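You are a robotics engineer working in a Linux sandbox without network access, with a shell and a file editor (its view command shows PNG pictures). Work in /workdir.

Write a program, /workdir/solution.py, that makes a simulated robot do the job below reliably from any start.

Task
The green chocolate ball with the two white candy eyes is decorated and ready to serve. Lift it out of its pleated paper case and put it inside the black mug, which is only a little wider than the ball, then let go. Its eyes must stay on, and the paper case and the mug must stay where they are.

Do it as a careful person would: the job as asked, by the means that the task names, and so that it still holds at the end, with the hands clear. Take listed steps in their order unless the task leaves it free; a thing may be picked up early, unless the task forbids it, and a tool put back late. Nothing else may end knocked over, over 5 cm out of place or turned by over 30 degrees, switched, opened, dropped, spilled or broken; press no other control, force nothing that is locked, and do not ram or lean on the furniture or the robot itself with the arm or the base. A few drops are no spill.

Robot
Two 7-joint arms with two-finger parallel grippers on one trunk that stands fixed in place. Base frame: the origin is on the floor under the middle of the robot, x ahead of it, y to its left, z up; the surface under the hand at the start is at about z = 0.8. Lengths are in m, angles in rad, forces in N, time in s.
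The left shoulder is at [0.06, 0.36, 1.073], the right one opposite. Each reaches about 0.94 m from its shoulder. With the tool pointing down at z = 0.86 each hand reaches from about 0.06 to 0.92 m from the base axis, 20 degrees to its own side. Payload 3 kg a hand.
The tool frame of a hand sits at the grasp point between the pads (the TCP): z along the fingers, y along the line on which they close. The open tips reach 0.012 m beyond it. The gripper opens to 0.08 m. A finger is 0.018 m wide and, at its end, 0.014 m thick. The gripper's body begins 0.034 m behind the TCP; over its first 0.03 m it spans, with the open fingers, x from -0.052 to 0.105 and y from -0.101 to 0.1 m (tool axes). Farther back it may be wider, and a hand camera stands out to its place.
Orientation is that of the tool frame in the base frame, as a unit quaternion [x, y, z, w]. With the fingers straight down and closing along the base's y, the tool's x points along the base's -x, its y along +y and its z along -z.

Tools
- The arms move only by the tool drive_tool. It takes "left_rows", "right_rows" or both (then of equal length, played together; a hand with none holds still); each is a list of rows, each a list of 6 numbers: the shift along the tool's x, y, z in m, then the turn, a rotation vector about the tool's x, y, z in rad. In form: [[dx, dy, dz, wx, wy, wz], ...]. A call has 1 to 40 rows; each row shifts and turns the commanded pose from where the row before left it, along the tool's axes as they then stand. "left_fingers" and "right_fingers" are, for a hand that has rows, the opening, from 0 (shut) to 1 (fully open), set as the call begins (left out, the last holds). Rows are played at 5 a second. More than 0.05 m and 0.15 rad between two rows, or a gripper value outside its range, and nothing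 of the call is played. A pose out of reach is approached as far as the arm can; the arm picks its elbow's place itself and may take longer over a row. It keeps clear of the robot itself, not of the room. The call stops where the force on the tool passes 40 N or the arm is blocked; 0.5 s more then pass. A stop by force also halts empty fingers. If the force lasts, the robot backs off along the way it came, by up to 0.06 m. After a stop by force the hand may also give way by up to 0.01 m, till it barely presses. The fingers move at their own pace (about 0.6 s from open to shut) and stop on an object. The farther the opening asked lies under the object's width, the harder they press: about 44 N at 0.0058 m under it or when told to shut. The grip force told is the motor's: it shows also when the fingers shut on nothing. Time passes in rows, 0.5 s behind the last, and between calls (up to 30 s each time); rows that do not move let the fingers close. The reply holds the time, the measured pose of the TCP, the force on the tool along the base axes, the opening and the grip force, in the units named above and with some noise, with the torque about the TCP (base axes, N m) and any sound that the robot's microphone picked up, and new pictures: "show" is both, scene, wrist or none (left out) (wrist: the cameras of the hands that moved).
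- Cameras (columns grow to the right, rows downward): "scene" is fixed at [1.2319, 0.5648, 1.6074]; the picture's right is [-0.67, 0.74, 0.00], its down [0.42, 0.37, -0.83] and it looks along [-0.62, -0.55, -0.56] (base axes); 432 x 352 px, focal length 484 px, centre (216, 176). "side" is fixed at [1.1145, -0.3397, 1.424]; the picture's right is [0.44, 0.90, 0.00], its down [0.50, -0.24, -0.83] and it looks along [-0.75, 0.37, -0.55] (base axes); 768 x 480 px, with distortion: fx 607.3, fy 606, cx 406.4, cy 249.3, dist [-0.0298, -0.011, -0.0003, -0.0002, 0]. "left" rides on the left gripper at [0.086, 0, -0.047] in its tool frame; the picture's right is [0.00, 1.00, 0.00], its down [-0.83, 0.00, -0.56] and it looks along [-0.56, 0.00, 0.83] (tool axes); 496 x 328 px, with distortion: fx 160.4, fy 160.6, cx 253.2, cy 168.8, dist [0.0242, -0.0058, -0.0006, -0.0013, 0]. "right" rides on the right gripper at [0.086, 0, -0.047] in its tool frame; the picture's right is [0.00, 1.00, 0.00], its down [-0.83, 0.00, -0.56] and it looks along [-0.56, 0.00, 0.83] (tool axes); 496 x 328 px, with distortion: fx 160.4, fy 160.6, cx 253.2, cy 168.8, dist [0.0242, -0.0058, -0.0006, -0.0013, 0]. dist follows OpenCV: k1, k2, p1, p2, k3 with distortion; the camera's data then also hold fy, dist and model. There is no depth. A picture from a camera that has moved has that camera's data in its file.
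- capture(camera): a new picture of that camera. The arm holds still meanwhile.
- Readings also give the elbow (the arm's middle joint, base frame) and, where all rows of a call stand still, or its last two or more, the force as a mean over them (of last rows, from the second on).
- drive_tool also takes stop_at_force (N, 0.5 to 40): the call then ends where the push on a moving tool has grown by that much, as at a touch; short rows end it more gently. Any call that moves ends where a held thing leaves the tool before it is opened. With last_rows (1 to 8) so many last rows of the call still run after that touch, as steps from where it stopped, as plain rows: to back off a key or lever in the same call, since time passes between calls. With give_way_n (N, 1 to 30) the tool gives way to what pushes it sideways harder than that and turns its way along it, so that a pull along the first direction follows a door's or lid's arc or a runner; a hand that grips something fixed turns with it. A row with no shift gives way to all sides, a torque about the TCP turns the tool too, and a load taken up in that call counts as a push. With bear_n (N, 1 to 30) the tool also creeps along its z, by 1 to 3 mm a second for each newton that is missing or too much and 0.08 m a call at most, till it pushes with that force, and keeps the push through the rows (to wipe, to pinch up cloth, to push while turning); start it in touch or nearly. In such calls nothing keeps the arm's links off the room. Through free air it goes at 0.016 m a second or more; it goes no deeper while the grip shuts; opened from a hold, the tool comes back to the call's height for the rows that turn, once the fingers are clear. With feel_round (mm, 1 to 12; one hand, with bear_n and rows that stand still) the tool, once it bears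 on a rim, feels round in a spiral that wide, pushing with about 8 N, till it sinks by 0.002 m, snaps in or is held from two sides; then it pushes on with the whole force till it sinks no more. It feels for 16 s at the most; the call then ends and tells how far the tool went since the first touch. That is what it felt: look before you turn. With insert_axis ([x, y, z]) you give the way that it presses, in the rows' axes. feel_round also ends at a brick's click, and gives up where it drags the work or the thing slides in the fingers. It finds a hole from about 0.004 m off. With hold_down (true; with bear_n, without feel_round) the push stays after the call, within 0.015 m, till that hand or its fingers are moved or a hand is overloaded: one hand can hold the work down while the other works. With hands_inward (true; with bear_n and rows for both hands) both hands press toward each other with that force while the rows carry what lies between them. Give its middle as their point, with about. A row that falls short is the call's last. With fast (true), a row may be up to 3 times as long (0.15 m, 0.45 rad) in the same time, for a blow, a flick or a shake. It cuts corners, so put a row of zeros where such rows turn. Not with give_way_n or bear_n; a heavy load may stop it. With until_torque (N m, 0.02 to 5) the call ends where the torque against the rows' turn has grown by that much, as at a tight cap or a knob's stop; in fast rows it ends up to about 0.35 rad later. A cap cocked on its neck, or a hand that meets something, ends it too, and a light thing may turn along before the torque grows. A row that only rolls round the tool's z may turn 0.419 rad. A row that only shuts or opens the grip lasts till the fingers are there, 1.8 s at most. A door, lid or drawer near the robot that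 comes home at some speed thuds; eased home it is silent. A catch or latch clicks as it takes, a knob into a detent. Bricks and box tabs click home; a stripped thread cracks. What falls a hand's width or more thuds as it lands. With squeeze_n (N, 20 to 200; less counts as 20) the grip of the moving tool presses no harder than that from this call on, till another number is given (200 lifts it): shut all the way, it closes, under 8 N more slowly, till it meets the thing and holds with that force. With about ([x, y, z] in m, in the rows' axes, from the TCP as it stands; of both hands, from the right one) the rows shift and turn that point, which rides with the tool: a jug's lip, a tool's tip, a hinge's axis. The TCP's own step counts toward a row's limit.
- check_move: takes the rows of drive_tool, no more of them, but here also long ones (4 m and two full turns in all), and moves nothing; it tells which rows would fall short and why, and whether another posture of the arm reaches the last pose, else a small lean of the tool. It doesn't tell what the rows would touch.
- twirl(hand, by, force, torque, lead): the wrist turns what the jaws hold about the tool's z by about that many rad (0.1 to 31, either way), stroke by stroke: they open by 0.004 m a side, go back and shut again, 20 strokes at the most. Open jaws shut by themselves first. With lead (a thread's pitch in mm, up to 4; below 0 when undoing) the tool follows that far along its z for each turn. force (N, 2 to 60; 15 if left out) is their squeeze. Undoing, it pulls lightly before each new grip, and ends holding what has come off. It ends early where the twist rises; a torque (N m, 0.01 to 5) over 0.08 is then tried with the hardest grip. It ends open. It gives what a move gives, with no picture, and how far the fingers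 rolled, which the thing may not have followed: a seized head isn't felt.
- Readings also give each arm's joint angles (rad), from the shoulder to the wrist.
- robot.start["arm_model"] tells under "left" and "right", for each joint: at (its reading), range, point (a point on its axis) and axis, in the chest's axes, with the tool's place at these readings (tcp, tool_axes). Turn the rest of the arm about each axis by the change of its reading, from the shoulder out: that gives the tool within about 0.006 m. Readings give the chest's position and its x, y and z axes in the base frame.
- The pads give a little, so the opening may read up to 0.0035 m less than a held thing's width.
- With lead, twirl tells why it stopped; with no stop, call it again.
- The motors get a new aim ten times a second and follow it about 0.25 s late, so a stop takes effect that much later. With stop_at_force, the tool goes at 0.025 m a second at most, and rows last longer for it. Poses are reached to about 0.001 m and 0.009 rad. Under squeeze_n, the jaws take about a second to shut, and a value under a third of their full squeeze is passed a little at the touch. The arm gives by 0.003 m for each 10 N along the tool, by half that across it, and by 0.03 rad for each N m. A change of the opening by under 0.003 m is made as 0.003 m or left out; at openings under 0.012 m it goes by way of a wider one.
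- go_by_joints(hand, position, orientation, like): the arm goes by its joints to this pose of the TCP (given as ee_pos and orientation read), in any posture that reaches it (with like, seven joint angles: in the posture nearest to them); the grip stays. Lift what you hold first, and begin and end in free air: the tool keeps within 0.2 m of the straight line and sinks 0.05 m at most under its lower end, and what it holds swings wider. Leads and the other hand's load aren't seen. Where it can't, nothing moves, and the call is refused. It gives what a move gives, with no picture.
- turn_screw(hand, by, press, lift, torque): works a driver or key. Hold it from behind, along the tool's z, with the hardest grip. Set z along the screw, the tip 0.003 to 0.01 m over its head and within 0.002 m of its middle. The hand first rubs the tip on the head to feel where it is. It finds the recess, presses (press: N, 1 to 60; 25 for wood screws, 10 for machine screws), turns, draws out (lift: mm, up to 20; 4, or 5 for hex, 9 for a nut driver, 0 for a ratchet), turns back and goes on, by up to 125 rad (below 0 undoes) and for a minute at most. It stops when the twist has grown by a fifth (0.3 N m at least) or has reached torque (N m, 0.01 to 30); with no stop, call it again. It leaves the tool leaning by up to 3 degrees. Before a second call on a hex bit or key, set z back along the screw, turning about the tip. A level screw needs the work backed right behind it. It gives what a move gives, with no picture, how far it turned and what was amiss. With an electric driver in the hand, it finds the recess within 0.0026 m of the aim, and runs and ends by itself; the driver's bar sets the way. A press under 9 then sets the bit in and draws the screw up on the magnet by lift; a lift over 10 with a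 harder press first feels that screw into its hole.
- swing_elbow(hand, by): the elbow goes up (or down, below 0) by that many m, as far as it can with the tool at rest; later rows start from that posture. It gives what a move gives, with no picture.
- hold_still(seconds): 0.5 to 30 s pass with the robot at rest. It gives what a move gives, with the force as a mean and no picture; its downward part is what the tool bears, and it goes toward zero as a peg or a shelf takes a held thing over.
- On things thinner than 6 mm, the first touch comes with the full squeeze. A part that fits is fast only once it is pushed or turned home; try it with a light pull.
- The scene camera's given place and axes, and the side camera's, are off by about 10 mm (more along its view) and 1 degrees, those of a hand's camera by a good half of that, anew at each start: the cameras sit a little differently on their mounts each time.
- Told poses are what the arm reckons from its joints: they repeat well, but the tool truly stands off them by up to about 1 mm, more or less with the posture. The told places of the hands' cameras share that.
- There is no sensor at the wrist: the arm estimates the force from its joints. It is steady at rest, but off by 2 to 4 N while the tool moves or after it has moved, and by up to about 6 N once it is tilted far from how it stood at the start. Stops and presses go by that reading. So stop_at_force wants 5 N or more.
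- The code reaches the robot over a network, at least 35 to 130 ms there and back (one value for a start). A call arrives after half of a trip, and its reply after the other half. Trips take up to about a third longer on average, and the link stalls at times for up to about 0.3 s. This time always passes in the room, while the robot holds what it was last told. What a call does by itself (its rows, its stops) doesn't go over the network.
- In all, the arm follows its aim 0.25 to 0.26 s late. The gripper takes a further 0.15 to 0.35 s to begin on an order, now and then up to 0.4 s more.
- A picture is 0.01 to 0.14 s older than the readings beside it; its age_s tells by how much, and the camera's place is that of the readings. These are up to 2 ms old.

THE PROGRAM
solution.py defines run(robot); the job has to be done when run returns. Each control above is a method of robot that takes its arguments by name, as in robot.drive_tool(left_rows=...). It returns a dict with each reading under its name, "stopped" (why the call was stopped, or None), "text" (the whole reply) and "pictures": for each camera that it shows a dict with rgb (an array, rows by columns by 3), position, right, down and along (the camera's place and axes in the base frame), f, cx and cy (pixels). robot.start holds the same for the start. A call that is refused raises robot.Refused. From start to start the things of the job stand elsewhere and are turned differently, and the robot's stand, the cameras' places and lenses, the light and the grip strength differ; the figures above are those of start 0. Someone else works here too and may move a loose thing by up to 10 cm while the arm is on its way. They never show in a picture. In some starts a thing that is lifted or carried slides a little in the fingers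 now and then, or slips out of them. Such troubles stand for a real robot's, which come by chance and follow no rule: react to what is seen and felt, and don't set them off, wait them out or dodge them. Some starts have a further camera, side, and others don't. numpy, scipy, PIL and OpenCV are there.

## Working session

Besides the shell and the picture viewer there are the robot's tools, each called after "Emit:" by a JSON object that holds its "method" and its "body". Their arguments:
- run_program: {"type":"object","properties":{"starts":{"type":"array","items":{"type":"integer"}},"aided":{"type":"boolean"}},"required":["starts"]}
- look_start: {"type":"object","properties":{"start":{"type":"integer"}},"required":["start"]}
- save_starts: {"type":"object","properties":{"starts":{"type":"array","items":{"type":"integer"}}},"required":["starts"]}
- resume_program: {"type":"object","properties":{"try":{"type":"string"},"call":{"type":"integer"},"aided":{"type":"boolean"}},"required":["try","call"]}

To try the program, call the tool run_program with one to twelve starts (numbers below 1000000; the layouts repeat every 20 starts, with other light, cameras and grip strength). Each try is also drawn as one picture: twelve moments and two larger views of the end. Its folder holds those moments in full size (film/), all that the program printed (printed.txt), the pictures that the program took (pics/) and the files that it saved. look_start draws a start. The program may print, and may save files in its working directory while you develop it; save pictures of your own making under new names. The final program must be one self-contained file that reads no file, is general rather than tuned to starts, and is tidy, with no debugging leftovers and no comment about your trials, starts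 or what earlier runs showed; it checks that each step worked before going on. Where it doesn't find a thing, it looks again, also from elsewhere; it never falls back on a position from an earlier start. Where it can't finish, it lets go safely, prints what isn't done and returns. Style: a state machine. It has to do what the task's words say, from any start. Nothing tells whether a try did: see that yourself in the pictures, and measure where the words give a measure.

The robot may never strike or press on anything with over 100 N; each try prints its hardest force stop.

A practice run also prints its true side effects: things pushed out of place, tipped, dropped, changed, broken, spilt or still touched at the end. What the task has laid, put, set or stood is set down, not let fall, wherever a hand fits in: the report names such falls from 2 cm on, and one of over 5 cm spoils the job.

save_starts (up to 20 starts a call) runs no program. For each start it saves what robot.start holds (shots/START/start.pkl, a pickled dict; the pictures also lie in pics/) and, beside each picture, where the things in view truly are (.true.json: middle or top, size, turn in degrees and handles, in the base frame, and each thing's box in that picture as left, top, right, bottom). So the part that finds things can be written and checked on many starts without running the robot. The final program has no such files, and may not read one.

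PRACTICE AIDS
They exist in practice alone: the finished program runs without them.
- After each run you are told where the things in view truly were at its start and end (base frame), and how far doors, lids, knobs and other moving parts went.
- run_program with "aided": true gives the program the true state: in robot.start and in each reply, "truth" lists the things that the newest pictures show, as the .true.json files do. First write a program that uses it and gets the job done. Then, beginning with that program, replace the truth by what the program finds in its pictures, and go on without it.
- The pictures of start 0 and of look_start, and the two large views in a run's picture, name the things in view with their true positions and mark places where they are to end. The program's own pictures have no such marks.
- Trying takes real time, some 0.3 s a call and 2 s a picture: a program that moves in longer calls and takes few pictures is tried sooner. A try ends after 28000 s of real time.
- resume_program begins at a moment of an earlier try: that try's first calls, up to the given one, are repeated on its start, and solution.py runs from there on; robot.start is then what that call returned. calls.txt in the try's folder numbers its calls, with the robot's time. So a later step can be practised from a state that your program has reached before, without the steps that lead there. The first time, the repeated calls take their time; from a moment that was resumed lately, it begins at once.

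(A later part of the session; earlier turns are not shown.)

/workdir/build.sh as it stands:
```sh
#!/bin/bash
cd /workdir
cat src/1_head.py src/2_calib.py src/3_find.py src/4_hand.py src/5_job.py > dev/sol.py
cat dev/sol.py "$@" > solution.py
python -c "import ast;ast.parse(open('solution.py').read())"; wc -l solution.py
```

Emit:
{"method": "run_program", "body": {"starts": [41,69], "aided": true}}

```text
start 41: the program ran to its end; ended at 271 s after 149 calls; force stops 0; side effects: none; picture: runs/039_start41/film.png
truly, at the start (base frame, m): chocolate bomb with eyes middle [0.812, 0.053, 0.833], turned -90.0 degrees; mug middle [0.551, 0.01, 0.847], turned -8.0 degrees; short flameless candle middle [0.848, -0.188, 0.875], turned -50.0 degrees; round piping nozzle middle [0.672, -0.394, 0.814], turned -4.0 degrees; grass piping nozzle middle [0.751, -0.394, 0.814], turned -177.0 degrees; round-tip piping bag middle [0.669, -0.488, 0.82]; skull stopper middle [0.956, -0.122, 0.945], turned -108.0 degrees; grass-tip piping bag middle [0.752, -0.488, 0.821]; left eye of the bomb middle [0.806, 0.059, 0.866], turned -79.0 degrees; candy eye middle [0.851, -0.39, 0.806], turned -170.0 degrees; right eye of the bomb middle [0.813, 0.043, 0.866], turned -116.0 degrees; skeleton hand ornament middle [0.798, 0.217, 0.821], turned -90.0 degrees; eye dish middle [0.855, -0.41, 0.807], turned -90.0 degrees
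truly, at the end (base frame, m): chocolate bomb with eyes middle [0.534, 0.015, 0.839], turned 173.0 degrees; mug middle [0.551, 0.01, 0.847], turned -8.0 degrees; left eye of the bomb middle [0.543, 0.032, 0.811], turned 156.0 degrees; right eye of the bomb middle [0.528, 0.039, 0.816], turned -158.0 degrees; paper case of the bomb with eyes middle [0.811, 0.05, 0.815], turned -69.0 degrees; short flameless candle middle [0.848, -0.188, 0.875], turned -50.0 degrees; food brush middle [0.883, 0.02, 0.842], turned -111.0 degrees; small bowl middle [0.867, -0.006, 0.82], turned -90.0 degrees; bat stopper middle [0.959, 0.003, 0.934], turned -95.0 degrees; skull stopper middle [0.956, -0.122, 0.945], turned -108.0 degrees; skeleton hand ornament middle [0.798, 0.217, 0.821], turned -90.0 degrees; string lights middle [0.911, 0.078, 0.81]; potion bottle middle [0.959, 0.003, 0.858], turned -95.0 degrees; potion bottle middle [0.956, -0.122, 0.864], turned -108.0 degrees; lace cloth middle [0.937, 0.08, 0.8], its own corners [[0.638, 0.48, 0.8], [0.638, -0.32, 0.8], [1.235, -0.32, 0.8], [1.235, 0.48, 0.8]], 100% lying open
The ball is in the mug.

start 69: the program ran to its end; ended at 290 s after 154 calls; force stops 0; side effects: none; picture: runs/039_start69/film.png
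truly, at the start (base frame, m): chocolate bomb with eyes middle [0.711, 0.053, 0.833], turned -90.0 degrees; mug middle [0.317, -0.247, 0.847], turned -100.0 degrees; left eye of the bomb middle [0.705, 0.06, 0.866], turned -79.0 degrees; right eye of the bomb middle [0.713, 0.044, 0.866], turned -116.0 degrees; bat stopper middle [0.859, 0.003, 0.934], turned -95.0 degrees; food brush middle [0.783, 0.02, 0.842], turned -111.0 degrees; skull stopper middle [0.856, -0.122, 0.945], turned -108.0 degrees; paper case of the bomb with eyes middle [0.712, 0.05, 0.815], turned -70.0 degrees; round piping nozzle middle [0.572, -0.394, 0.814], turned -4.0 degrees; tall flameless candle middle [0.909, 0.115, 0.895], turned -90.0 degrees; skeleton hand ornament middle [0.698, 0.218, 0.821], turned -90.0 degrees; small bowl middle [0.767, -0.006, 0.82], turned -90.0 degrees; string lights middle [0.811, 0.078, 0.81]; potion bottle middle [0.859, 0.003, 0.858], turned -95.0 degrees; grass piping nozzle middle [0.651, -0.394, 0.814], turned -177.0 degrees; raven stopper middle [0.957, -0.065, 0.954], turned -98.0 degrees
truly, at the end (base frame, m): chocolate bomb with eyes middle [0.321, -0.229, 0.839], turned -112.0 degrees; mug middle [0.317, -0.247, 0.847], turned -100.0 degrees; right eye of the bomb middle [0.319, -0.238, 0.872], turned -138.0 degrees; left eye of the bomb middle [0.318, -0.22, 0.872], turned -101.0 degrees; round piping nozzle middle [0.572, -0.394, 0.814], turned -4.0 degrees; round-tip piping bag middle [0.569, -0.488, 0.82]; grass piping nozzle middle [0.651, -0.394, 0.814], turned -177.0 degrees; grass-tip piping bag middle [0.652, -0.488, 0.821]
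The ball is in the mug.
```

```bash
cd /workdir; for s in 41 69; do echo == $s; grep -oE '^[A-Z_]+ ' runs/039_start$s/log.txt | cut -c1-3 | tr '\n' ' '; echo; grep -E "^LIFT|refind|STOP|SHORT" runs/039_start$s/log.txt | sed -E 's/ +/ /g; s/refind_ball moved [^]]*\]//' | cut -c1-90 | tr '\n' '|'; echo; done; ./build.sh; cp solution.py dev/final_v3.py; diff dev/final_v2.py solution.py | grep -c '^[<>]'
```

```text
== 41
SEA INS FIN APP GRI LIF MOV INS APP GRI LIF MOV INS APP GRI LIF MOV INS APP GRI LIF REC CHE INS APP GRI LIF MOV INS APP GRI LIF MOV CAR LOW REL CHE END 
  err [ 0. -1.] col 1.29|  err [ 0. -0.5] col 1.04|LIFT t=43 left [811.9 53.2 846.5] open 0.0619 tips/ball [ 1.2 -0.3 1.6]|  err [-1. -2.5] col 1.19|  err [1. 1.] col 1.14|LIFT t=86 left [706.7 41.3 839.7] open 0.0619 tips/ball [-0.3 1.3 -5.3]| STOP stopped in row 6 (left hand): the force on the tool changed by as much as was asked;| SHORT [707.3 41.2 838. ] [ 0.4 -0.6 2.3 0. 0. 0. ]|  err [-1. -3.6] col 1.16|  err [0.5 0.4] col 1.19|LIFT t=131 left [710.1 40.9 839.6] open 0.0619 tips/ball [ 1.2 -0.1 -5.4]| STOP stopped in row 6 (left hand): the force on the tool changed by as much as was asked;| SHORT [710.5 41.5 837.8] [ 0.2 -0.6 1.9 0. 0. 0. ]|  err [ 1.1 -3.7] col 1.17|  err [0.6 1.3] col 1.16|LIFT t=175 left [711.6 42.6 839.1] open 0.0619 tips/ball [ 2.6 0.6 -5.9]| STOP stopped in row 6 (left hand): the held thing left the tool; the commanded pose is no|  err [-1.1 -0.9] col 1.36|  err [-0.6 -1.4] col 1.33|LIFT t=214 left [665.1 -26.9 839.6] open 0.0619 tips/ball [ 0.1 -1.9 -4.4]|  err [-0.8 -0.5] col 1.37|  err [ 0.2 -0.5] col 1.33|LIFT t=256 left [666.5 -25.3 839.3] open 0.0619 tips/ball [ 1.4 0.7 -4.7]|
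== 69
SEA INS FIN APP GRI LIF MOV INS APP GRI LIF MOV INS APP GRI LIF MOV INS APP GRI LIF REC CHE INS APP GRI LIF MOV INS APP GRI LIF MOV CAR LOW REL CHE END 
  err [ 1.7 -0.6] col 1.26|  err [1.7 0.9] col 1.11|LIFT t=43 left [712.7 53.3 844.1] open 0.0619 tips/ball [ 1.7 0.3 -0.9]|  err [1.2 1. ] col 1.20|  err [2.2 1. ] col 1.05|LIFT t=90 left [535.8 -73.8 839.4] open 0.0619 tips/ball [ 0.8 1.2 -4.6]|  err [ 1.2 -0.2] col 1.37|  err [ 2.2 -0.2] col 1.27|LIFT t=137 left [ 464.3 -125.8 839.3] open 0.0619 tips/ball [ 1.3 1.2 -4.7]|  err [ 0.9 -0.1] col 1.36|  err [ 1.9 -0.6] col 1.26|LIFT t=186 left [ 465.2 -127. 839.3] open 0.0619 tips/ball [ 1.2 -0. -4.7]| STOP stopped in row 5 (left hand): the held thing left the tool; the commanded pose is no|  err [ 0.8 -0.6] col 1.36|  err [ 1.3 -0.1] col 1.21|LIFT t=234 left [ 460.2 -131.4 839.9] open 0.0619 tips/ball [ 1.2 0.6 -4.1]|  err [ 2. -0.3] col 1.34|  err [ 2.5 -0.3] col 1.21|LIFT t=278 left [ 459.6 -131.3 839.2] open 0.0619 tips/ball [ 1.6 -0.3 -4.8]|
1132 solution.py
24
```

Emit:
{"method": "run_program", "body": {"starts": [40010,41011,42012,43013,44014,45015,46016,47017,48018,49019], "aided": false}}

```text
start 40010: the program ran to its end; ended at 61 s after 35 calls; force stops 0; side effects: none; picture: runs/040_start40010/film.png
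truly, at the start (base frame, m): chocolate bomb with eyes middle [0.761, 0.053, 0.833], turned -90.0 degrees; mug middle [0.52, -0.014, 0.847], turned -107.0 degrees; short flameless candle middle [0.798, -0.188, 0.875], turned -50.0 degrees; skull stopper middle [0.906, -0.122, 0.945], turned -108.0 degrees; round piping nozzle middle [0.622, -0.394, 0.814], turned -4.0 degrees; grass piping nozzle middle [0.701, -0.394, 0.814], turned -177.0 degrees; right eye of the bomb middle [0.763, 0.044, 0.866], turned -116.0 degrees; skeleton hand ornament middle [0.748, 0.218, 0.821], turned -90.0 degrees; round-tip piping bag middle [0.619, -0.488, 0.82]
truly, at the end (base frame, m): chocolate bomb with eyes middle [0.526, 0.002, 0.839], turned -78.0 degrees; mug middle [0.52, -0.014, 0.847], turned -107.0 degrees; right eye of the bomb middle [0.53, -0.007, 0.872], turned -104.0 degrees; left eye of the bomb middle [0.519, 0.008, 0.872], turned -67.0 degrees; paper case of the bomb with eyes middle [0.762, 0.05, 0.815], turned -70.0 degrees; short flameless candle middle [0.798, -0.188, 0.875], turned -50.0 degrees; food brush middle [0.833, 0.02, 0.842], turned -111.0 degrees; small bowl middle [0.817, -0.006, 0.82], turned -90.0 degrees; bat stopper middle [0.909, 0.003, 0.934], turned -95.0 degrees; skull stopper middle [0.906, -0.122, 0.945], turned -108.0 degrees; string lights middle [0.861, 0.078, 0.81]; potion bottle middle [0.909, 0.003, 0.858], turned -95.0 degrees; skeleton hand ornament middle [0.748, 0.218, 0.821], turned -90.0 degrees; potion bottle middle [0.906, -0.122, 0.864], turned -108.0 degrees; lace cloth middle [0.886, 0.08, 0.8], its own corners [[0.588, 0.48, 0.8], [0.588, -0.32, 0.8], [1.185, -0.32, 0.8], [1.185, 0.48, 0.8]], 100% lying open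; tall flameless candle middle [0.959, 0.115, 0.895], turned -90.0 degrees
The ball is in the mug.

start 41011: the program ran to its end; ended at 60 s after 33 calls; force stops 0; side effects: none; picture: runs/040_start41011/film.png
truly, at the start (base frame, m): chocolate bomb with eyes middle [0.811, 0.103, 0.833], turned -90.0 degrees; mug middle [0.478, -0.227, 0.847], turned -67.0 degrees; round piping nozzle middle [0.672, -0.344, 0.814], turned -4.0 degrees; right eye of the bomb middle [0.813, 0.094, 0.866], turned -116.0 degrees; round-tip piping bag middle [0.669, -0.438, 0.82]; grass piping nozzle middle [0.751, -0.344, 0.814], turned -177.0 degrees; grass-tip piping bag middle [0.752, -0.438, 0.821]; paper case of the bomb with eyes middle [0.812, 0.1, 0.815], turned -70.0 degrees
truly, at the end (base frame, m): chocolate bomb with eyes middle [0.469, -0.211, 0.839], turned -134.0 degrees; mug middle [0.478, -0.227, 0.847], turned -67.0 degrees; right eye of the bomb middle [0.448, -0.2, 0.863], turned -142.0 degrees; left eye of the bomb middle [0.455, -0.185, 0.856], turned -137.0 degrees; round piping nozzle middle [0.672, -0.344, 0.814], turned -4.0 degrees; round-tip piping bag middle [0.669, -0.438, 0.82]; grass piping nozzle middle [0.751, -0.344, 0.814], turned -177.0 degrees; grass-tip piping bag middle [0.752, -0.438, 0.821]; right table drawer middle [0.621, -0.22, 0.683], slid to 0.0 (shut 0.0, open 0.36); short flameless candle middle [0.848, -0.138, 0.875], turned -50.0 degrees; candy eye middle [0.831, -0.348, 0.806], turned 40.0 degrees; candy eye middle [0.84, -0.361, 0.806], turned 50.0 degrees; candy eye middle [0.851, -0.34, 0.806], turned -170.0 degrees; candy eye middle [0.843, -0.379, 0.806], turned -100.0 degrees; eye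 dish middle [0.855, -0.36, 0.807], turned -90.0 degrees; candy eye middle [0.855, -0.366, 0.806], turned -90.0 degrees
truly, parts that move: right table drawer slides from 0 (shut) to 360 (open) mm: 0 at the start, 0 to 0 on the way, 0 at the end
The ball is in the mug.

start 42012: the program ran to its end; ended at 99 s after 55 calls; force stops 0; side effects: none; picture: runs/040_start42012/film.png
truly, at the start (base frame, m): chocolate bomb with eyes middle [0.812, 0.053, 0.833], turned -90.0 degrees; mug middle [0.477, -0.229, 0.847], turned 171.0 degrees; skeleton hand ornament middle [0.798, 0.217, 0.821], turned -90.0 degrees; paper case of the bomb with eyes middle [0.812, 0.05, 0.815], turned -70.0 degrees; food brush middle [0.883, 0.02, 0.842], turned -111.0 degrees; round piping nozzle middle [0.672, -0.394, 0.814], turned -4.0 degrees; small bowl middle [0.867, -0.006, 0.82], turned -90.0 degrees; bat stopper middle [0.959, 0.003, 0.934], turned -95.0 degrees
truly, at the end (base frame, m): chocolate bomb with eyes middle [0.496, -0.233, 0.839], turned -108.0 degrees; mug middle [0.477, -0.229, 0.847], turned 171.0 degrees; right eye of the bomb middle [0.495, -0.243, 0.872], turned -134.0 degrees; left eye of the bomb middle [0.492, -0.225, 0.872], turned -97.0 degrees; round piping nozzle middle [0.672, -0.394, 0.814], turned -4.0 degrees; round-tip piping bag middle [0.669, -0.488, 0.82]; grass piping nozzle middle [0.751, -0.394, 0.814], turned -177.0 degrees; short flameless candle middle [0.848, -0.188, 0.875], turned -50.0 degrees; right table drawer middle [0.621, -0.27, 0.683], slid to 0.0 (shut 0.0, open 0.36); grass-tip piping bag middle [0.752, -0.488, 0.821]; candy eye middle [0.831, -0.398, 0.806], turned 40.0 degrees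; candy eye middle [0.84, -0.411, 0.806], turned 50.0 degrees; candy eye middle [0.851, -0.39, 0.806], turned -170.0 degrees; candy eye middle [0.843, -0.429, 0.806], turned -100.0 degrees; candy eye middle [0.866, -0.382, 0.806], turned 180.0 degrees; eye dish middle [0.855, -0.41, 0.807], turned -90.0 degrees
truly, parts that move: right table drawer slides from 0 (shut) to 360 (open) mm: 0 at the start, 0 to 0 on the way, 0 at the end
The ball is in the mug.

start 43013: the program ran to its end; ended at 58 s after 34 calls; force stops 0; side effects: none; picture: runs/040_start43013/film.png
truly, at the start (base frame, m): chocolate bomb with eyes middle [0.811, 0.053, 0.833], turned -90.0 degrees; mug middle [0.57, 0.031, 0.847], turned 15.0 degrees; short flameless candle middle [0.848, -0.188, 0.875], turned -50.0 degrees; round piping nozzle middle [0.672, -0.394, 0.814], turned -4.0 degrees; grass piping nozzle middle [0.751, -0.394, 0.814], turned -177.0 degrees; skull stopper middle [0.956, -0.122, 0.945], turned -108.0 degrees; round-tip piping bag middle [0.669, -0.488, 0.82]
truly, at the end (base frame, m): chocolate bomb with eyes middle [0.552, 0.028, 0.839], turned -76.0 degrees; mug middle [0.57, 0.031, 0.847], turned 15.0 degrees; right eye of the bomb middle [0.538, 0.035, 0.869], turned -94.0 degrees; left eye of the bomb middle [0.529, 0.045, 0.858], turned -68.0 degrees; paper case of the bomb with eyes middle [0.811, 0.05, 0.815], turned -70.0 degrees; food brush middle [0.883, 0.02, 0.842], turned -111.0 degrees; short flameless candle middle [0.848, -0.188, 0.875], turned -50.0 degrees; small bowl middle [0.867, -0.006, 0.82], turned -90.0 degrees; bat stopper middle [0.959, 0.003, 0.934], turned -95.0 degrees; skull stopper middle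 [0.956, -0.122, 0.945], turned -108.0 degrees; skeleton hand ornament middle [0.798, 0.218, 0.821], turned -90.0 degrees; string lights middle [0.911, 0.078, 0.81]; potion bottle middle [0.959, 0.003, 0.858], turned -95.0 degrees; potion bottle middle [0.956, -0.122, 0.864], turned -108.0 degrees; lace cloth middle [0.936, 0.08, 0.8], its own corners [[0.638, 0.48, 0.8], [0.638, -0.32, 0.8], [1.235, -0.32, 0.8], [1.235, 0.48, 0.8]], 100% lying open
The ball is in the mug.

start 44014: the program ran to its end; ended at 59 s after 32 calls; force stops 0; side effects: none; picture: runs/040_start44014/film.png
truly, at the start (base frame, m): chocolate bomb with eyes middle [0.761, 0.003, 0.833], turned -90.0 degrees; mug middle [0.484, -0.222, 0.847], turned 38.0 degrees; short flameless candle middle [0.798, -0.238, 0.875], turned -50.0 degrees; round piping nozzle middle [0.622, -0.444, 0.814], turned -4.0 degrees; grass piping nozzle middle [0.701, -0.444, 0.814], turned -177.0 degrees; left eye of the bomb middle [0.755, 0.009, 0.866], turned -79.0 degrees; right eye of the bomb middle [0.763, -0.007, 0.866], turned -116.0 degrees; round-tip piping bag middle [0.619, -0.538, 0.82]; grass-tip piping bag middle [0.702, -0.538, 0.821]; skull stopper middle [0.906, -0.172, 0.945], turned -108.0 degrees; bat stopper middle [0.909, -0.047, 0.934], turned -95.0 degrees; skeleton hand ornament middle [0.748, 0.167, 0.821], turned -90.0 degrees; eye dish middle [0.805, -0.46, 0.807], turned -90.0 degrees; paper case of the bomb with eyes middle [0.762, 0.0, 0.815], turned -70.0 degrees; food brush middle [0.833, -0.03, 0.842], turned -111.0 degrees
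truly, at the end (base frame, m): chocolate bomb with eyes middle [0.468, -0.234, 0.839], turned -134.0 degrees; mug middle [0.484, -0.222, 0.847], turned 37.0 degrees; right eye of the bomb middle [0.45, -0.223, 0.866], turned -144.0 degrees; left eye of the bomb middle [0.456, -0.208, 0.858], turned -135.0 degrees; round piping nozzle middle [0.622, -0.444, 0.814], turned -4.0 degrees; short flameless candle middle [0.798, -0.238, 0.875], turned -50.0 degrees; grass piping nozzle middle [0.701, -0.444, 0.814], turned -177.0 degrees; round-tip piping bag middle [0.619, -0.538, 0.82]; grass-tip piping bag middle [0.702, -0.538, 0.821]; skull stopper middle [0.906, -0.172, 0.945], turned -108.0 degrees; eye dish middle [0.805, -0.46, 0.807], turned -90.0 degrees
The ball is in the mug.

start 45015: the program ran to its end; ended at 56 s after 31 calls; force stops 0; side effects: none; picture: runs/040_start45015/film.png
truly, at the start (base frame, m): chocolate bomb with eyes middle [0.712, 0.103, 0.833], turned -90.0 degrees; mug middle [0.399, -0.135, 0.847], turned 66.0 degrees; round piping nozzle middle [0.572, -0.344, 0.814], turned -4.0 degrees; grass piping nozzle middle [0.651, -0.344, 0.814], turned -177.0 degrees; round-tip piping bag middle [0.569, -0.438, 0.82]; grass-tip piping bag middle [0.652, -0.438, 0.821]; short flameless candle middle [0.748, -0.138, 0.875], turned -50.0 degrees; eye dish middle [0.755, -0.36, 0.807], turned -90.0 degrees; left eye of the bomb middle [0.706, 0.109, 0.866], turned -79.0 degrees; paper case middle [0.765, -0.485, 0.814], turned -90.0 degrees; right eye of the bomb middle [0.713, 0.093, 0.866], turned -116.0 degrees; chocolate bomb middle [0.885, -0.39, 0.837], turned -90.0 degrees; skull stopper middle [0.856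, -0.072, 0.945], turned -108.0 degrees; skeleton hand ornament middle [0.698, 0.267, 0.821], turned -90.0 degrees; paper case middle [0.885, -0.39, 0.818], turned -50.0 degrees; teaspoon middle [0.63, -0.62, 0.807], turned 0.0 degrees
truly, at the end (base frame, m): chocolate bomb with eyes middle [0.393, -0.152, 0.839], turned -65.0 degrees; mug middle [0.399, -0.135, 0.847], turned 66.0 degrees; right eye of the bomb middle [0.398, -0.16, 0.872], turned -91.0 degrees; left eye of the bomb middle [0.384, -0.149, 0.872], turned -54.0 degrees; round piping nozzle middle [0.572, -0.344, 0.814], turned -4.0 degrees; grass piping nozzle middle [0.651, -0.344, 0.814], turned -177.0 degrees; round-tip piping bag middle [0.569, -0.438, 0.82]; short flameless candle middle [0.748, -0.138, 0.875], turned -50.0 degrees; grass-tip piping bag middle [0.652, -0.438, 0.821]; eye dish middle [0.755, -0.36, 0.807], turned -90.0 degrees
The ball is in the mug.

start 46016: the program ran to its end; ended at 102 s after 55 calls; force stops 0; side effects: none; picture: runs/040_start46016/film.png
truly, at the start (base frame, m): chocolate bomb with eyes middle [0.762, 0.103, 0.833], turned -90.0 degrees; mug middle [0.468, -0.047, 0.847], turned -33.0 degrees; left eye of the bomb middle [0.756, 0.109, 0.866], turned -79.0 degrees; skeleton hand ornament middle [0.748, 0.267, 0.821], turned -90.0 degrees; right eye of the bomb middle [0.763, 0.093, 0.866], turned -116.0 degrees; short flameless candle middle [0.798, -0.138, 0.875], turned -50.0 degrees; round piping nozzle middle [0.622, -0.344, 0.814], turned -4.0 degrees; paper case of the bomb with eyes middle [0.762, 0.1, 0.815], turned -70.0 degrees; skull stopper middle [0.906, -0.072, 0.945], turned -108.0 degrees;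 grass piping nozzle middle [0.701, -0.344, 0.814], turned -177.0 degrees; bat stopper middle [0.909, 0.053, 0.934], turned -95.0 degrees; food brush middle [0.833, 0.07, 0.842], turned -111.0 degrees; resin skull middle [0.934, 0.312, 0.875], turned -50.0 degrees; tall flameless candle middle [0.959, 0.165, 0.895], turned -90.0 degrees; round-tip piping bag middle [0.619, -0.438, 0.82]; string lights middle [0.861, 0.128, 0.81]
truly, at the end (base frame, m): chocolate bomb with eyes middle [0.454, -0.035, 0.839], turned -96.0 degrees; mug middle [0.468, -0.047, 0.847], turned -33.0 degrees; right eye of the bomb middle [0.454, -0.045, 0.872], turned -123.0 degrees; left eye of the bomb middle [0.448, -0.028, 0.872], turned -85.0 degrees; short flameless candle middle [0.798, -0.138, 0.875], turned -50.0 degrees; round piping nozzle middle [0.622, -0.344, 0.814], turned -4.0 degrees; paper case of the bomb with eyes middle [0.763, 0.1, 0.815], turned -70.0 degrees; grass piping nozzle middle [0.701, -0.344, 0.814], turned -177.0 degrees; small bowl middle [0.817, 0.044, 0.82], turned -90.0 degrees; food brush middle [0.833, 0.07, 0.842], turned -111.0 degrees; skull stopper middle [0.906, -0.072, 0.945], turned -108.0 degrees; round-tip piping bag middle [0.619, -0.438, 0.82]; bat stopper middle [0.909, 0.053, 0.934], turned -95.0 degrees
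The ball is in the mug.

start 47017: the program ran to its end; ended at 96 s after 53 calls; force stops 0; side effects: none; picture: runs/040_start47017/film.png
truly, at the start (base frame, m): chocolate bomb with eyes middle [0.761, 0.003, 0.833], turned -90.0 degrees; mug middle [0.464, -0.146, 0.847], turned -146.0 degrees; round piping nozzle middle [0.622, -0.444, 0.814], turned -4.0 degrees; skeleton hand ornament middle [0.748, 0.167, 0.821], turned -90.0 degrees; left eye of the bomb middle [0.755, 0.009, 0.866], turned -79.0 degrees; round-tip piping bag middle [0.619, -0.538, 0.82]; right eye of the bomb middle [0.763, -0.007, 0.866], turned -116.0 degrees; grass piping nozzle middle [0.701, -0.444, 0.814], turned -177.0 degrees; short flameless candle middle [0.798, -0.238, 0.875], turned -50.0 degrees; paper case of the bomb with eyes middle [0.762, 0.0, 0.815], turned -70.0 degrees
truly, at the end (base frame, m): chocolate bomb with eyes middle [0.478, -0.136, 0.839], turned -68.0 degrees; mug middle [0.464, -0.146, 0.847], turned -146.0 degrees; right eye of the bomb middle [0.465, -0.122, 0.867], turned -91.0 degrees; left eye of the bomb middle [0.455, -0.117, 0.854], turned -53.0 degrees; short flameless candle middle [0.798, -0.238, 0.875], turned -50.0 degrees; round piping nozzle middle [0.622, -0.444, 0.814], turned -4.0 degrees; paper case of the bomb with eyes middle [0.761, -0.001, 0.815], turned -68.0 degrees; small bowl middle [0.817, -0.056, 0.82], turned -90.0 degrees; skull stopper middle [0.906, -0.172, 0.945], turned -108.0 degrees; grass piping nozzle middle [0.701, -0.444, 0.814], turned -177.0 degrees; food brush middle [0.833, -0.03, 0.842], turned -111.0 degrees; bat stopper middle [0.909, -0.047, 0.934], turned -95.0 degrees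; round-tip piping bag middle [0.619, -0.538, 0.82]; potion bottle middle [0.906, -0.172, 0.864], turned -108.0 degrees; candy eye middle [0.781, -0.448, 0.806], turned 40.0 degrees
The ball is in the mug.

start 48018: the program ran to its end; ended at 57 s after 32 calls; force stops 0; side effects: none; picture: runs/040_start48018/film.png
truly, at the start (base frame, m): chocolate bomb with eyes middle [0.761, 0.003, 0.833], turned -90.0 degrees; mug middle [0.382, -0.215, 0.847], turned -157.0 degrees; round piping nozzle middle [0.622, -0.444, 0.814], turned -4.0 degrees; right eye of the bomb middle [0.763, -0.006, 0.866], turned -116.0 degrees; skeleton hand ornament middle [0.748, 0.168, 0.821], turned -90.0 degrees; round-tip piping bag middle [0.619, -0.538, 0.82]; grass piping nozzle middle [0.701, -0.444, 0.814], turned -177.0 degrees; paper case of the bomb with eyes middle [0.762, 0.0, 0.815], turned -70.0 degrees; grass-tip piping bag middle [0.702, -0.538, 0.821]; bat stopper middle [0.909, -0.047, 0.934], turned -95.0 degrees; short flameless candle middle [0.798, -0.238, 0.875], turned -50.0 degrees
truly, at the end (base frame, m): chocolate bomb with eyes middle [0.396, -0.208, 0.839], turned -138.0 degrees; mug middle [0.381, -0.215, 0.847], turned -157.0 degrees; right eye of the bomb middle [0.37, -0.201, 0.86], turned -147.0 degrees; left eye of the bomb middle [0.379, -0.186, 0.858], turned -140.0 degrees; round piping nozzle middle [0.622, -0.444, 0.814], turned -4.0 degrees; grass piping nozzle middle [0.701, -0.444, 0.814], turned -177.0 degrees; round-tip piping bag middle [0.619, -0.538, 0.82]; short flameless candle middle [0.798, -0.238, 0.875], turned -50.0 degrees
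truly, parts that move: right table drawer slides from 0 (shut) to 360 (open) mm: 0 at the start, 0 to 0 on the way, 0 at the end
The ball is in the mug.

start 49019: the program ran to its end; ended at 57 s after 32 calls; force stops 0; side effects: none; picture: runs/040_start49019/film.png
truly, at the start (base frame, m): chocolate bomb with eyes middle [0.811, 0.003, 0.833], turned -90.0 degrees; mug middle [0.482, 0.024, 0.847], turned 111.0 degrees; short flameless candle middle [0.848, -0.238, 0.875], turned -50.0 degrees; round piping nozzle middle [0.672, -0.444, 0.814], turned -4.0 degrees; skull stopper middle [0.956, -0.172, 0.945], turned -108.0 degrees; grass piping nozzle middle [0.751, -0.444, 0.814], turned -177.0 degrees; right eye of the bomb middle [0.813, -0.007, 0.866], turned -116.0 degrees; left eye of the bomb middle [0.805, 0.009, 0.866], turned -79.0 degrees; round-tip piping bag middle [0.669, -0.538, 0.82]; candy eye middle [0.831, -0.448, 0.806], turned 40.0 degrees; bat stopper middle [0.959, -0.047, 0.934], turned -95.0 degrees; candy eye middle [0.851, -0.44, 0.806], turned -170.0 degrees; grass-tip piping bag middle [0.752, -0.538, 0.821]; candy eye middle [0.84, -0.461, 0.806], turned 50.0 degrees; potion bottle middle [0.956, -0.172, 0.864], turned -108.0 degrees; food brush middle [0.883, -0.03, 0.842], turned -111.0 degrees
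truly, at the end (base frame, m): chocolate bomb with eyes middle [0.488, 0.007, 0.839], turned -104.0 degrees; mug middle [0.482, 0.024, 0.847], turned 111.0 degrees; right eye of the bomb middle [0.487, -0.003, 0.872], turned -130.0 degrees; left eye of the bomb middle [0.483, 0.015, 0.872], turned -93.0 degrees; paper case of the bomb with eyes middle [0.812, 0.001, 0.815], turned -70.0 degrees; food brush middle [0.883, -0.03, 0.842], turned -111.0 degrees; small bowl middle [0.867, -0.056, 0.82], turned -90.0 degrees; skeleton hand ornament middle [0.798, 0.167, 0.821], turned -90.0 degrees; short flameless candle middle [0.848, -0.238, 0.875], turned -50.0 degrees; bat stopper middle [0.959, -0.047, 0.934], turned -95.0 degrees
The ball is in the mug.
```

Emit:
{"method": "run_program", "body": {"starts": [50000,51001,52002,53003,54004,55005,56006,57007,58008,59009], "aided": false}}

```text
start 50000: the program ran to its end; ended at 56 s after 32 calls; force stops 0; side effects: none; picture: runs/041_start50000/film.png
truly, at the start (base frame, m): chocolate bomb with eyes middle [0.762, 0.053, 0.833], turned -90.0 degrees; mug middle [0.509, -0.055, 0.847], turned -176.0 degrees; round piping nozzle middle [0.622, -0.394, 0.814], turned -4.0 degrees; grass piping nozzle middle [0.701, -0.394, 0.814], turned -177.0 degrees; short flameless candle middle [0.798, -0.188, 0.875], turned -50.0 degrees; round-tip piping bag middle [0.619, -0.488, 0.82]; grass-tip piping bag middle [0.702, -0.488, 0.821]; candy eye middle [0.79, -0.411, 0.806], turned 50.0 degrees; candy eye middle [0.793, -0.429, 0.806], turned -100.0 degrees; eye dish middle [0.805, -0.41, 0.807], turned -90.0 degrees; left eye of the bomb middle [0.756, 0.059, 0.866], turned -79.0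 degrees; skeleton hand ornament middle [0.748, 0.217, 0.821], turned -90.0 degrees; right eye of the bomb middle [0.763, 0.043, 0.866], turned -116.0 degrees; skull stopper middle [0.906, -0.122, 0.945], turned -108.0 degrees; paper case middle [0.815, -0.535, 0.814], turned -90.0 degrees; paper case of the bomb with eyes middle [0.762, 0.05, 0.815], turned -70.0 degrees
truly, at the end (base frame, m): chocolate bomb with eyes middle [0.525, -0.055, 0.839], turned -70.0 degrees; mug middle [0.509, -0.056, 0.847], turned -176.0 degrees; left eye of the bomb middle [0.51, -0.074, 0.863], turned -66.0 degrees; right eye of the bomb middle [0.521, -0.085, 0.855], turned -104.0 degrees; short flameless candle middle [0.798, -0.188, 0.875], turned -50.0 degrees; paper case of the bomb with eyes middle [0.762, 0.05, 0.815], turned -70.0 degrees; skull stopper middle [0.906, -0.122, 0.945], turned -108.0 degrees; food brush middle [0.833, 0.02, 0.842], turned -111.0 degrees; small bowl middle [0.817, -0.006, 0.82], turned -90.0 degrees; bat stopper middle [0.909, 0.003, 0.934], turned -95.0 degrees; potion bottle middle [0.906, -0.122, 0.864], turned -108.0 degrees; round piping nozzle middle [0.622, -0.394, 0.814], turned -4.0 degrees; potion bottle middle [0.909, 0.003, 0.858], turned -95.0 degrees; grass piping nozzle middle [0.701, -0.394, 0.814], turned -177.0 degrees; string lights middle [0.861, 0.078, 0.81]; lace cloth middle [0.887, 0.08, 0.8], its own corners [[0.588, 0.48, 0.8], [0.588, -0.32, 0.8], [1.185, -0.32, 0.8], [1.185, 0.48, 0.8]], 100% lying open
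The ball is in the mug.

start 51001: the program ran to its end; ended at 55 s after 33 calls; force stops 0; side effects: none; picture: runs/041_start51001/film.png
truly, at the start (base frame, m): chocolate bomb with eyes middle [0.812, 0.053, 0.833], turned -90.0 degrees; mug middle [0.551, 0.01, 0.847], turned -8.0 degrees; round piping nozzle middle [0.672, -0.394, 0.814], turned -4.0 degrees
truly, at the end (base frame, m): chocolate bomb with eyes middle [0.531, 0.014, 0.839], turned -125.0 degrees; mug middle [0.55, 0.011, 0.847], turned -8.0 degrees; right eye of the bomb middle [0.51, 0.019, 0.865], turned -135.0 degrees; left eye of the bomb middle [0.514, 0.036, 0.859], turned -125.0 degrees; paper case of the bomb with eyes middle [0.811, 0.05, 0.815], turned -70.0 degrees; short flameless candle middle [0.848, -0.188, 0.875], turned -50.0 degrees; food brush middle [0.883, 0.02, 0.842], turned -111.0 degrees; small bowl middle [0.867, -0.006, 0.82], turned -90.0 degrees; bat stopper middle [0.959, 0.003, 0.934], turned -95.0 degrees; skull stopper middle [0.956, -0.122, 0.945], turned -108.0 degrees; skeleton hand ornament middle [0.798, 0.217, 0.821], turned -90.0 degrees; string lights middle [0.911, 0.078, 0.81]; potion bottle middle [0.959, 0.003, 0.858], turned -95.0 degrees; potion bottle middle [0.956, -0.122, 0.864], turned -108.0 degrees; lace cloth middle [0.937, 0.08, 0.8], its own corners [[0.638, 0.48, 0.8], [0.638, -0.32, 0.8], [1.235, -0.32, 0.8], [1.235, 0.48, 0.8]], 100% lying open
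The ball is in the mug.

start 52002: the program ran to its end; ended at 57 s after 33 calls; force stops 0; side effects: none; picture: runs/041_start52002/film.png
truly, at the start (base frame, m): chocolate bomb with eyes middle [0.812, 0.053, 0.833], turned -90.0 degrees; mug middle [0.528, 0.006, 0.847], turned 113.0 degrees; skeleton hand ornament middle [0.798, 0.217, 0.821], turned -90.0 degrees; left eye of the bomb middle [0.806, 0.059, 0.866], turned -79.0 degrees; remote off button middle [0.716, 0.57, 0.815], slid to -0.0 (shut 0.0, open 0.002); right eye of the bomb middle [0.813, 0.043, 0.866], turned -116.0 degrees; candle remote middle [0.73, 0.57, 0.807], turned -90.0 degrees; remote on button middle [0.751, 0.57, 0.815], slid to -0.0 (shut 0.0, open 0.002); round piping nozzle middle [0.672, -0.394, 0.814], turned -4.0 degrees; paper case of the bomb with eyes middle [0.812, 0.05, 0.815], turned -70.0 degrees
truly, at the end (base frame, m): chocolate bomb with eyes middle [0.534, -0.01, 0.839], turned -82.0 degrees; mug middle [0.528, 0.007, 0.847], turned 113.0 degrees; right eye of the bomb middle [0.52, 0.0, 0.869], turned -100.0 degrees; left eye of the bomb middle [0.512, 0.01, 0.856], turned -75.0 degrees; paper case of the bomb with eyes middle [0.812, 0.05, 0.815], turned -70.0 degrees; short flameless candle middle [0.848, -0.188, 0.875], turned -50.0 degrees; food brush middle [0.883, 0.02, 0.842], turned -111.0 degrees; small bowl middle [0.867, -0.006, 0.82], turned -90.0 degrees; skull stopper middle [0.956, -0.122, 0.945], turned -108.0 degrees; bat stopper middle [0.959, 0.003, 0.934], turned -95.0 degrees; skeleton hand ornament middle [0.798, 0.217, 0.821], turned -90.0 degrees; string lights middle [0.911, 0.078, 0.81]; potion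 bottle middle [0.956, -0.122, 0.864], turned -108.0 degrees; potion bottle middle [0.959, 0.003, 0.858], turned -95.0 degrees; round piping nozzle middle [0.672, -0.394, 0.814], turned -4.0 degrees
truly, parts that move: remote off button slides from 0 (shut) to 2 (open) mm: -0 at the start, -0 to -0 on the way, -0 at the end; remote on button slides from 0 (shut) to 2 (open) mm: -0 at the start, -0 to -0 on the way, -0 at the end
The ball is in the mug.

start 53003: the program ran to its end; ended at 59 s after 32 calls; force stops 0; side effects: none; picture: runs/041_start53003/film.png
truly, at the start (base frame, m): chocolate bomb with eyes middle [0.762, 0.053, 0.833], turned -90.0 degrees; mug middle [0.413, 0.022, 0.847], turned -42.0 degrees; skeleton hand ornament middle [0.748, 0.217, 0.821], turned -90.0 degrees; left eye of the bomb middle [0.756, 0.059, 0.866], turned -79.0 degrees; right eye of the bomb middle [0.763, 0.043, 0.866], turned -116.0 degrees; paper case of the bomb with eyes middle [0.762, 0.05, 0.815], turned -70.0 degrees; short flameless candle middle [0.798, -0.188, 0.875], turned -50.0 degrees; round piping nozzle middle [0.622, -0.394, 0.814], turned -4.0 degrees; resin skull middle [0.934, 0.262, 0.875], turned -50.0 degrees; grass piping nozzle middle [0.701, -0.394, 0.814], turned -177.0 degrees; food brush middle [0.833, 0.02, 0.842], turned -111.0 degrees; bat stopper middle [0.909, 0.003, 0.934], turned -95.0 degrees; string lights middle [0.861, 0.078, 0.81]; round-tip piping bag middle [0.619, -0.488, 0.82]; tall flameless candle middle [0.959, 0.115, 0.895], turned -90.0 degrees
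truly, at the end (base frame, m): chocolate bomb with eyes middle [0.401, 0.033, 0.839], turned -84.0 degrees; mug middle [0.413, 0.022, 0.847], turned -42.0 degrees; right eye of the bomb middle [0.403, 0.024, 0.872], turned -110.0 degrees; left eye of the bomb middle [0.394, 0.039, 0.872], turned -73.0 degrees; paper case of the bomb with eyes middle [0.762, 0.05, 0.815], turned -70.0 degrees; short flameless candle middle [0.798, -0.188, 0.875], turned -50.0 degrees; food brush middle [0.833, 0.02, 0.842], turned -111.0 degrees; small bowl middle [0.817, -0.006, 0.82], turned -90.0 degrees
The ball is in the mug.

start 54004: the program ran to its end; ended at 56 s after 32 calls; force stops 0; side effects: none; picture: runs/041_start54004/film.png
truly, at the start (base frame, m): chocolate bomb with eyes middle [0.811, 0.053, 0.833], turned -90.0 degrees; mug middle [0.552, -0.179, 0.847], turned -118.0 degrees; left eye of the bomb middle [0.805, 0.06, 0.866], turned -79.0 degrees; right eye of the bomb middle [0.813, 0.044, 0.866], turned -116.0 degrees; skeleton hand ornament middle [0.798, 0.218, 0.821], turned -90.0 degrees; paper case of the bomb with eyes middle [0.812, 0.05, 0.815], turned -70.0 degrees; bat stopper middle [0.959, 0.003, 0.934], turned -95.0 degrees; round piping nozzle middle [0.672, -0.394, 0.814], turned -4.0 degrees; food brush middle [0.883, 0.02, 0.842], turned -111.0 degrees; small bowl middle [0.867, -0.006, 0.82], turned -90.0 degrees; round-tip piping bag middle [0.669, -0.488, 0.82]; grass piping nozzle middle [0.751, -0.394, 0.814], turned -177.0 degrees; string lights middle [0.911, 0.078, 0.81]; tall flameless candle middle [1.009, 0.115, 0.895], turned -90.0 degrees; short flameless candle middle [0.848, -0.188, 0.875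], turned -50.0 degrees; resin skull middle [0.984, 0.262, 0.875], turned -50.0 degrees
truly, at the end (base frame, m): chocolate bomb with eyes middle [0.558, -0.163, 0.839], turned -130.0 degrees; mug middle [0.551, -0.179, 0.847], turned -118.0 degrees; right eye of the bomb middle [0.533, -0.156, 0.861], turned -137.0 degrees; left eye of the bomb middle [0.539, -0.14, 0.856], turned -133.0 degrees; short flameless candle middle [0.848, -0.188, 0.875], turned -50.0 degrees; round piping nozzle middle [0.672, -0.394, 0.814], turned -4.0 degrees; grass piping nozzle middle [0.751, -0.394, 0.814], turned -177.0 degrees; round-tip piping bag middle [0.669, -0.488, 0.82]; skull stopper middle [0.956, -0.122, 0.945], turned -108.0 degrees; candy eye middle [0.831, -0.398, 0.806], turned 40.0 degrees; candy eye middle [0.851, -0.39, 0.806], turned -170.0 degrees; grass-tip piping bag middle [0.752, -0.488, 0.821]; candy eye middle [0.84, -0.411, 0.806], turned 50.0 degrees; small bowl middle [0.867, -0.006, 0.82], turned -90.0 degrees; paper case of the bomb with eyes middle [0.812, 0.049, 0.815], turned -70.0 degrees; candy eye middle [0.866, -0.382, 0.806], turned -180.0 degrees
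The ball is in the mug.

start 55005: the program ran to its end; ended at 152 s after 79 calls; force stops 0; side effects: none; picture: runs/041_start55005/film.png
truly, at the start (base frame, m): chocolate bomb with eyes middle [0.762, 0.053, 0.833], turned -90.0 degrees; mug middle [0.388, 0.019, 0.847], turned 20.0 degrees; short flameless candle middle [0.798, -0.188, 0.875], turned -50.0 degrees; skull stopper middle [0.906, -0.122, 0.945], turned -108.0 degrees; right eye of the bomb middle [0.763, 0.043, 0.866], turned -116.0 degrees; bat stopper middle [0.909, 0.003, 0.934], turned -95.0 degrees; left eye of the bomb middle [0.756, 0.059, 0.866], turned -79.0 degrees; potion bottle middle [0.906, -0.122, 0.864], turned -108.0 degrees; food brush middle [0.833, 0.02, 0.842], turned -111.0 degrees; small bowl middle [0.817, -0.006, 0.82], turned -90.0 degrees; grass piping nozzle middle [0.701, -0.394, 0.814], turned -177.0 degrees; paper case of the bomb with eyes middle [0.762, 0.05, 0.815], turned -70.0 degrees; raven stopper middle [1.007, -0.065, 0.954], turned -98.0 degrees; round piping nozzle middle [0.622, -0.394, 0.814], turned -4.0 degrees; potion bottle middle [0.909, 0.003, 0.858], turned -95.0 degrees; skeleton hand ornament middle [0.748, 0.217, 0.821], turned -90.0 degrees
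truly, at the end (base frame, m): chocolate bomb with eyes middle [0.372, 0.012, 0.839], turned -18.0 degrees; mug middle [0.388, 0.019, 0.847], turned 20.0 degrees; left eye of the bomb middle [0.367, 0.042, 0.824], turned -16.0 degrees; right eye of the bomb middle [0.377, 0.033, 0.813], turned -9.0 degrees; paper case of the bomb with eyes middle [0.762, 0.051, 0.815], turned -70.0 degrees
truly, parts that move: right table drawer slides from 0 (shut) to 360 (open) mm: 0 at the start, 0 to 0 on the way, 0 at the end; remote on button slides from 0 (shut) to 2 (open) mm: -0 at the start, -0 to -0 on the way, -0 at the end; string lights switch slides from -12 (shut) to 0 (open) mm: -0 at the start, -0 to -0 on the way, -0 at the end
The ball is in the mug.

start 56006: the program ran to its end; ended at 57 s after 32 calls; force stops 0; side effects: none; picture: runs/041_start56006/film.png
truly, at the start (base frame, m): chocolate bomb with eyes middle [0.812, 0.103, 0.833], turned -90.0 degrees; mug middle [0.584, -0.151, 0.847], turned -77.0 degrees; left eye of the bomb middle [0.806, 0.109, 0.866], turned -79.0 degrees; right eye of the bomb middle [0.813, 0.093, 0.866], turned -116.0 degrees; round piping nozzle middle [0.672, -0.344, 0.814], turned -4.0 degrees; skeleton hand ornament middle [0.798, 0.267, 0.821], turned -90.0 degrees; paper case of the bomb with eyes middle [0.812, 0.1, 0.815], turned -70.0 degrees; round-tip piping bag middle [0.669, -0.438, 0.82]; bat stopper middle [0.959, 0.053, 0.934], turned -95.0 degrees; grass piping nozzle middle [0.751, -0.344, 0.814], turned -177.0 degrees; short flameless candle middle [0.848, -0.138, 0.875], turned -50.0 degrees; food brush middle [0.883, 0.07, 0.842], turned -111.0 degrees
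truly, at the end (base frame, m): chocolate bomb with eyes middle [0.58, -0.133, 0.839], turned -82.0 degrees; mug middle [0.583, -0.15, 0.847], turned -77.0 degrees; right eye of the bomb middle [0.561, -0.128, 0.867], turned -94.0 degrees; left eye of the bomb middle [0.553, -0.119, 0.854], turned -81.0 degrees; short flameless candle middle [0.848, -0.138, 0.875], turned -50.0 degrees; round piping nozzle middle [0.672, -0.344, 0.814], turned -4.0 degrees; grass piping nozzle middle [0.751, -0.344, 0.814], turned -177.0 degrees; round-tip piping bag middle [0.669, -0.438, 0.82]; skull stopper middle [0.956, -0.072, 0.945], turned -108.0 degrees; candy eye middle [0.831, -0.348, 0.806], turned 40.0 degrees; candy eye middle [0.851, -0.34, 0.806], turned -170.0 degrees; grass-tip piping bag middle [0.752, -0.438, 0.821]; candy eye middle [0.84, -0.361, 0.806], turned 50.0 degrees; candy eye middle [0.866, -0.332, 0.806], turned 180.0 degrees; candy eye middle [0.863, -0.352, 0.806], turned -20.0 degrees; eye dish middle [0.855, -0.36, 0.807], turned -90.0 degrees
The ball is in the mug.

start 57007: the program ran to its end; ended at 103 s after 56 calls; force stops 0; side effects: none; picture: runs/041_start57007/film.png
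truly, at the start (base frame, m): chocolate bomb with eyes middle [0.761, 0.053, 0.833], turned -90.0 degrees; mug middle [0.416, -0.251, 0.847], turned -111.0 degrees; round piping nozzle middle [0.622, -0.394, 0.814], turned -4.0 degrees; round-tip piping bag middle [0.619, -0.488, 0.82]; grass piping nozzle middle [0.701, -0.394, 0.814], turned -177.0 degrees; left eye of the bomb middle [0.755, 0.06, 0.866], turned -79.0 degrees; skeleton hand ornament middle [0.748, 0.218, 0.821], turned -90.0 degrees; right eye of the bomb middle [0.763, 0.044, 0.866], turned -116.0 degrees; grass-tip piping bag middle [0.702, -0.488, 0.821]; short flameless candle middle [0.798, -0.188, 0.875], turned -50.0 degrees; resin skull middle [0.934, 0.262, 0.875], turned -50.0 degrees; bat stopper middle [0.909, 0.003, 0.934], turned -95.0 degrees; paper case of the bomb with eyes middle [0.762, 0.05, 0.815], turned -70.0 degrees; tall flameless candle middle [0.959, 0.115, 0.895], turned -90.0 degrees; eye dish middle [0.805, -0.41, 0.807], turned -90.0 degrees; food brush middle [0.833, 0.02, 0.842], turned -111.0 degrees
truly, at the end (base frame, m): chocolate bomb with eyes middle [0.423, -0.233, 0.839], turned -108.0 degrees; mug middle [0.416, -0.251, 0.847], turned -111.0 degrees; right eye of the bomb middle [0.422, -0.243, 0.872], turned -134.0 degrees; left eye of the bomb middle [0.419, -0.225, 0.872], turned -97.0 degrees; round piping nozzle middle [0.622, -0.394, 0.814], turned -4.0 degrees; round-tip piping bag middle [0.619, -0.488, 0.82]; grass piping nozzle middle [0.701, -0.394, 0.814], turned -177.0 degrees; grass-tip piping bag middle [0.702, -0.488, 0.821]; short flameless candle middle [0.798, -0.188, 0.875], turned -50.0 degrees; eye dish middle [0.805, -0.41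, 0.807], turned -90.0 degrees
The ball is in the mug.

start 58008: the program ran to its end; ended at 56 s after 32 calls; force stops 0; side effects: none; picture: runs/041_start58008/film.png
truly, at the start (base frame, m): chocolate bomb with eyes middle [0.711, 0.003, 0.833], turned -90.0 degrees; mug middle [0.326, -0.05, 0.847], turned -68.0 degrees; left eye of the bomb middle [0.705, 0.01, 0.866], turned -79.0 degrees; skeleton hand ornament middle [0.698, 0.168, 0.821], turned -90.0 degrees; right eye of the bomb middle [0.713, -0.006, 0.866], turned -116.0 degrees; paper case of the bomb with eyes middle [0.712, 0.0, 0.815], turned -70.0 degrees; short flameless candle middle [0.748, -0.238, 0.875], turned -50.0 degrees; food brush middle [0.783, -0.03, 0.842], turned -111.0 degrees; round piping nozzle middle [0.572, -0.444, 0.814], turned -4.0 degrees; skull stopper middle [0.856, -0.172, 0.945], turned -108.0 degrees; bat stopper middle [0.859, -0.047, 0.934], turned -95.0 degrees; resin skull middle [0.884, 0.212, 0.875], turned -50.0 degrees; string lights middle [0.811, 0.028, 0.81]; small bowl middle [0.767, -0.056, 0.82], turned -90.0 degrees; grass piping nozzle middle [0.651, -0.444, 0.814], turned -177.0 degrees; tall flameless candle middle [0.909, 0.065, 0.895], turned -90.0 degrees
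truly, at the end (base frame, m): chocolate bomb with eyes middle [0.32, -0.033, 0.839], turned -144.0 degrees; mug middle [0.326, -0.05, 0.847], turned -68.0 degrees; right eye of the bomb middle [0.314, -0.04, 0.872], turned -170.0 degrees; left eye of the bomb middle [0.322, -0.024, 0.872], turned -133.0 degrees; round-tip piping bag middle [0.569, -0.538, 0.82]; paper case of the bomb with eyes middle [0.712, -0.002, 0.815], turned -70.0 degrees
The ball is in the mug.

start 59009: the program ran to its end; ended at 55 s after 31 calls; force stops 0; side effects: none; picture: runs/041_start59009/film.png
truly, at the start (base frame, m): chocolate bomb with eyes middle [0.711, 0.053, 0.833], turned -90.0 degrees; mug middle [0.317, -0.247, 0.847], turned -100.0 degrees; round piping nozzle middle [0.572, -0.394, 0.814], turned -4.0 degrees; round-tip piping bag middle [0.569, -0.488, 0.82]; grass piping nozzle middle [0.651, -0.394, 0.814], turned -177.0 degrees; grass-tip piping bag middle [0.652, -0.488, 0.821]; candy eye middle [0.731, -0.398, 0.806], turned 40.0 degrees; bat stopper middle [0.859, 0.003, 0.934], turned -95.0 degrees; short flameless candle middle [0.748, -0.188, 0.875], turned -50.0 degrees; candy eye middle [0.74, -0.411, 0.806], turned 50.0 degrees; candy eye middle [0.743, -0.429, 0.806], turned -100.0 degrees; candy eye middle [0.751, -0.39, 0.806], turned -170.0 degrees; candy eye middle [0.755, -0.416, 0.806], turned -90.0 degrees; eye dish middle [0.755, -0.41, 0.807], turned -90.0 degrees; candy eye middle [0.763, -0.401, 0.806], turned -20.0 degrees; candy eye middle [0.766, -0.382, 0.806], turned -180.0 degrees
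truly, at the end (base frame, m): chocolate bomb with eyes middle [0.32, -0.231, 0.839], turned -65.0 degrees; mug middle [0.317, -0.247, 0.847], turned -100.0 degrees; left eye of the bomb middle [0.327, -0.246, 0.869], turned -50.0 degrees; right eye of the bomb middle [0.339, -0.253, 0.857], turned -104.0 degrees; round piping nozzle middle [0.572, -0.394, 0.814], turned -4.0 degrees; round-tip piping bag middle [0.569, -0.488, 0.82]; grass piping nozzle middle [0.651, -0.394, 0.814], turned -177.0 degrees; grass-tip piping bag middle [0.652, -0.488, 0.821]
The ball is in the mug.
```

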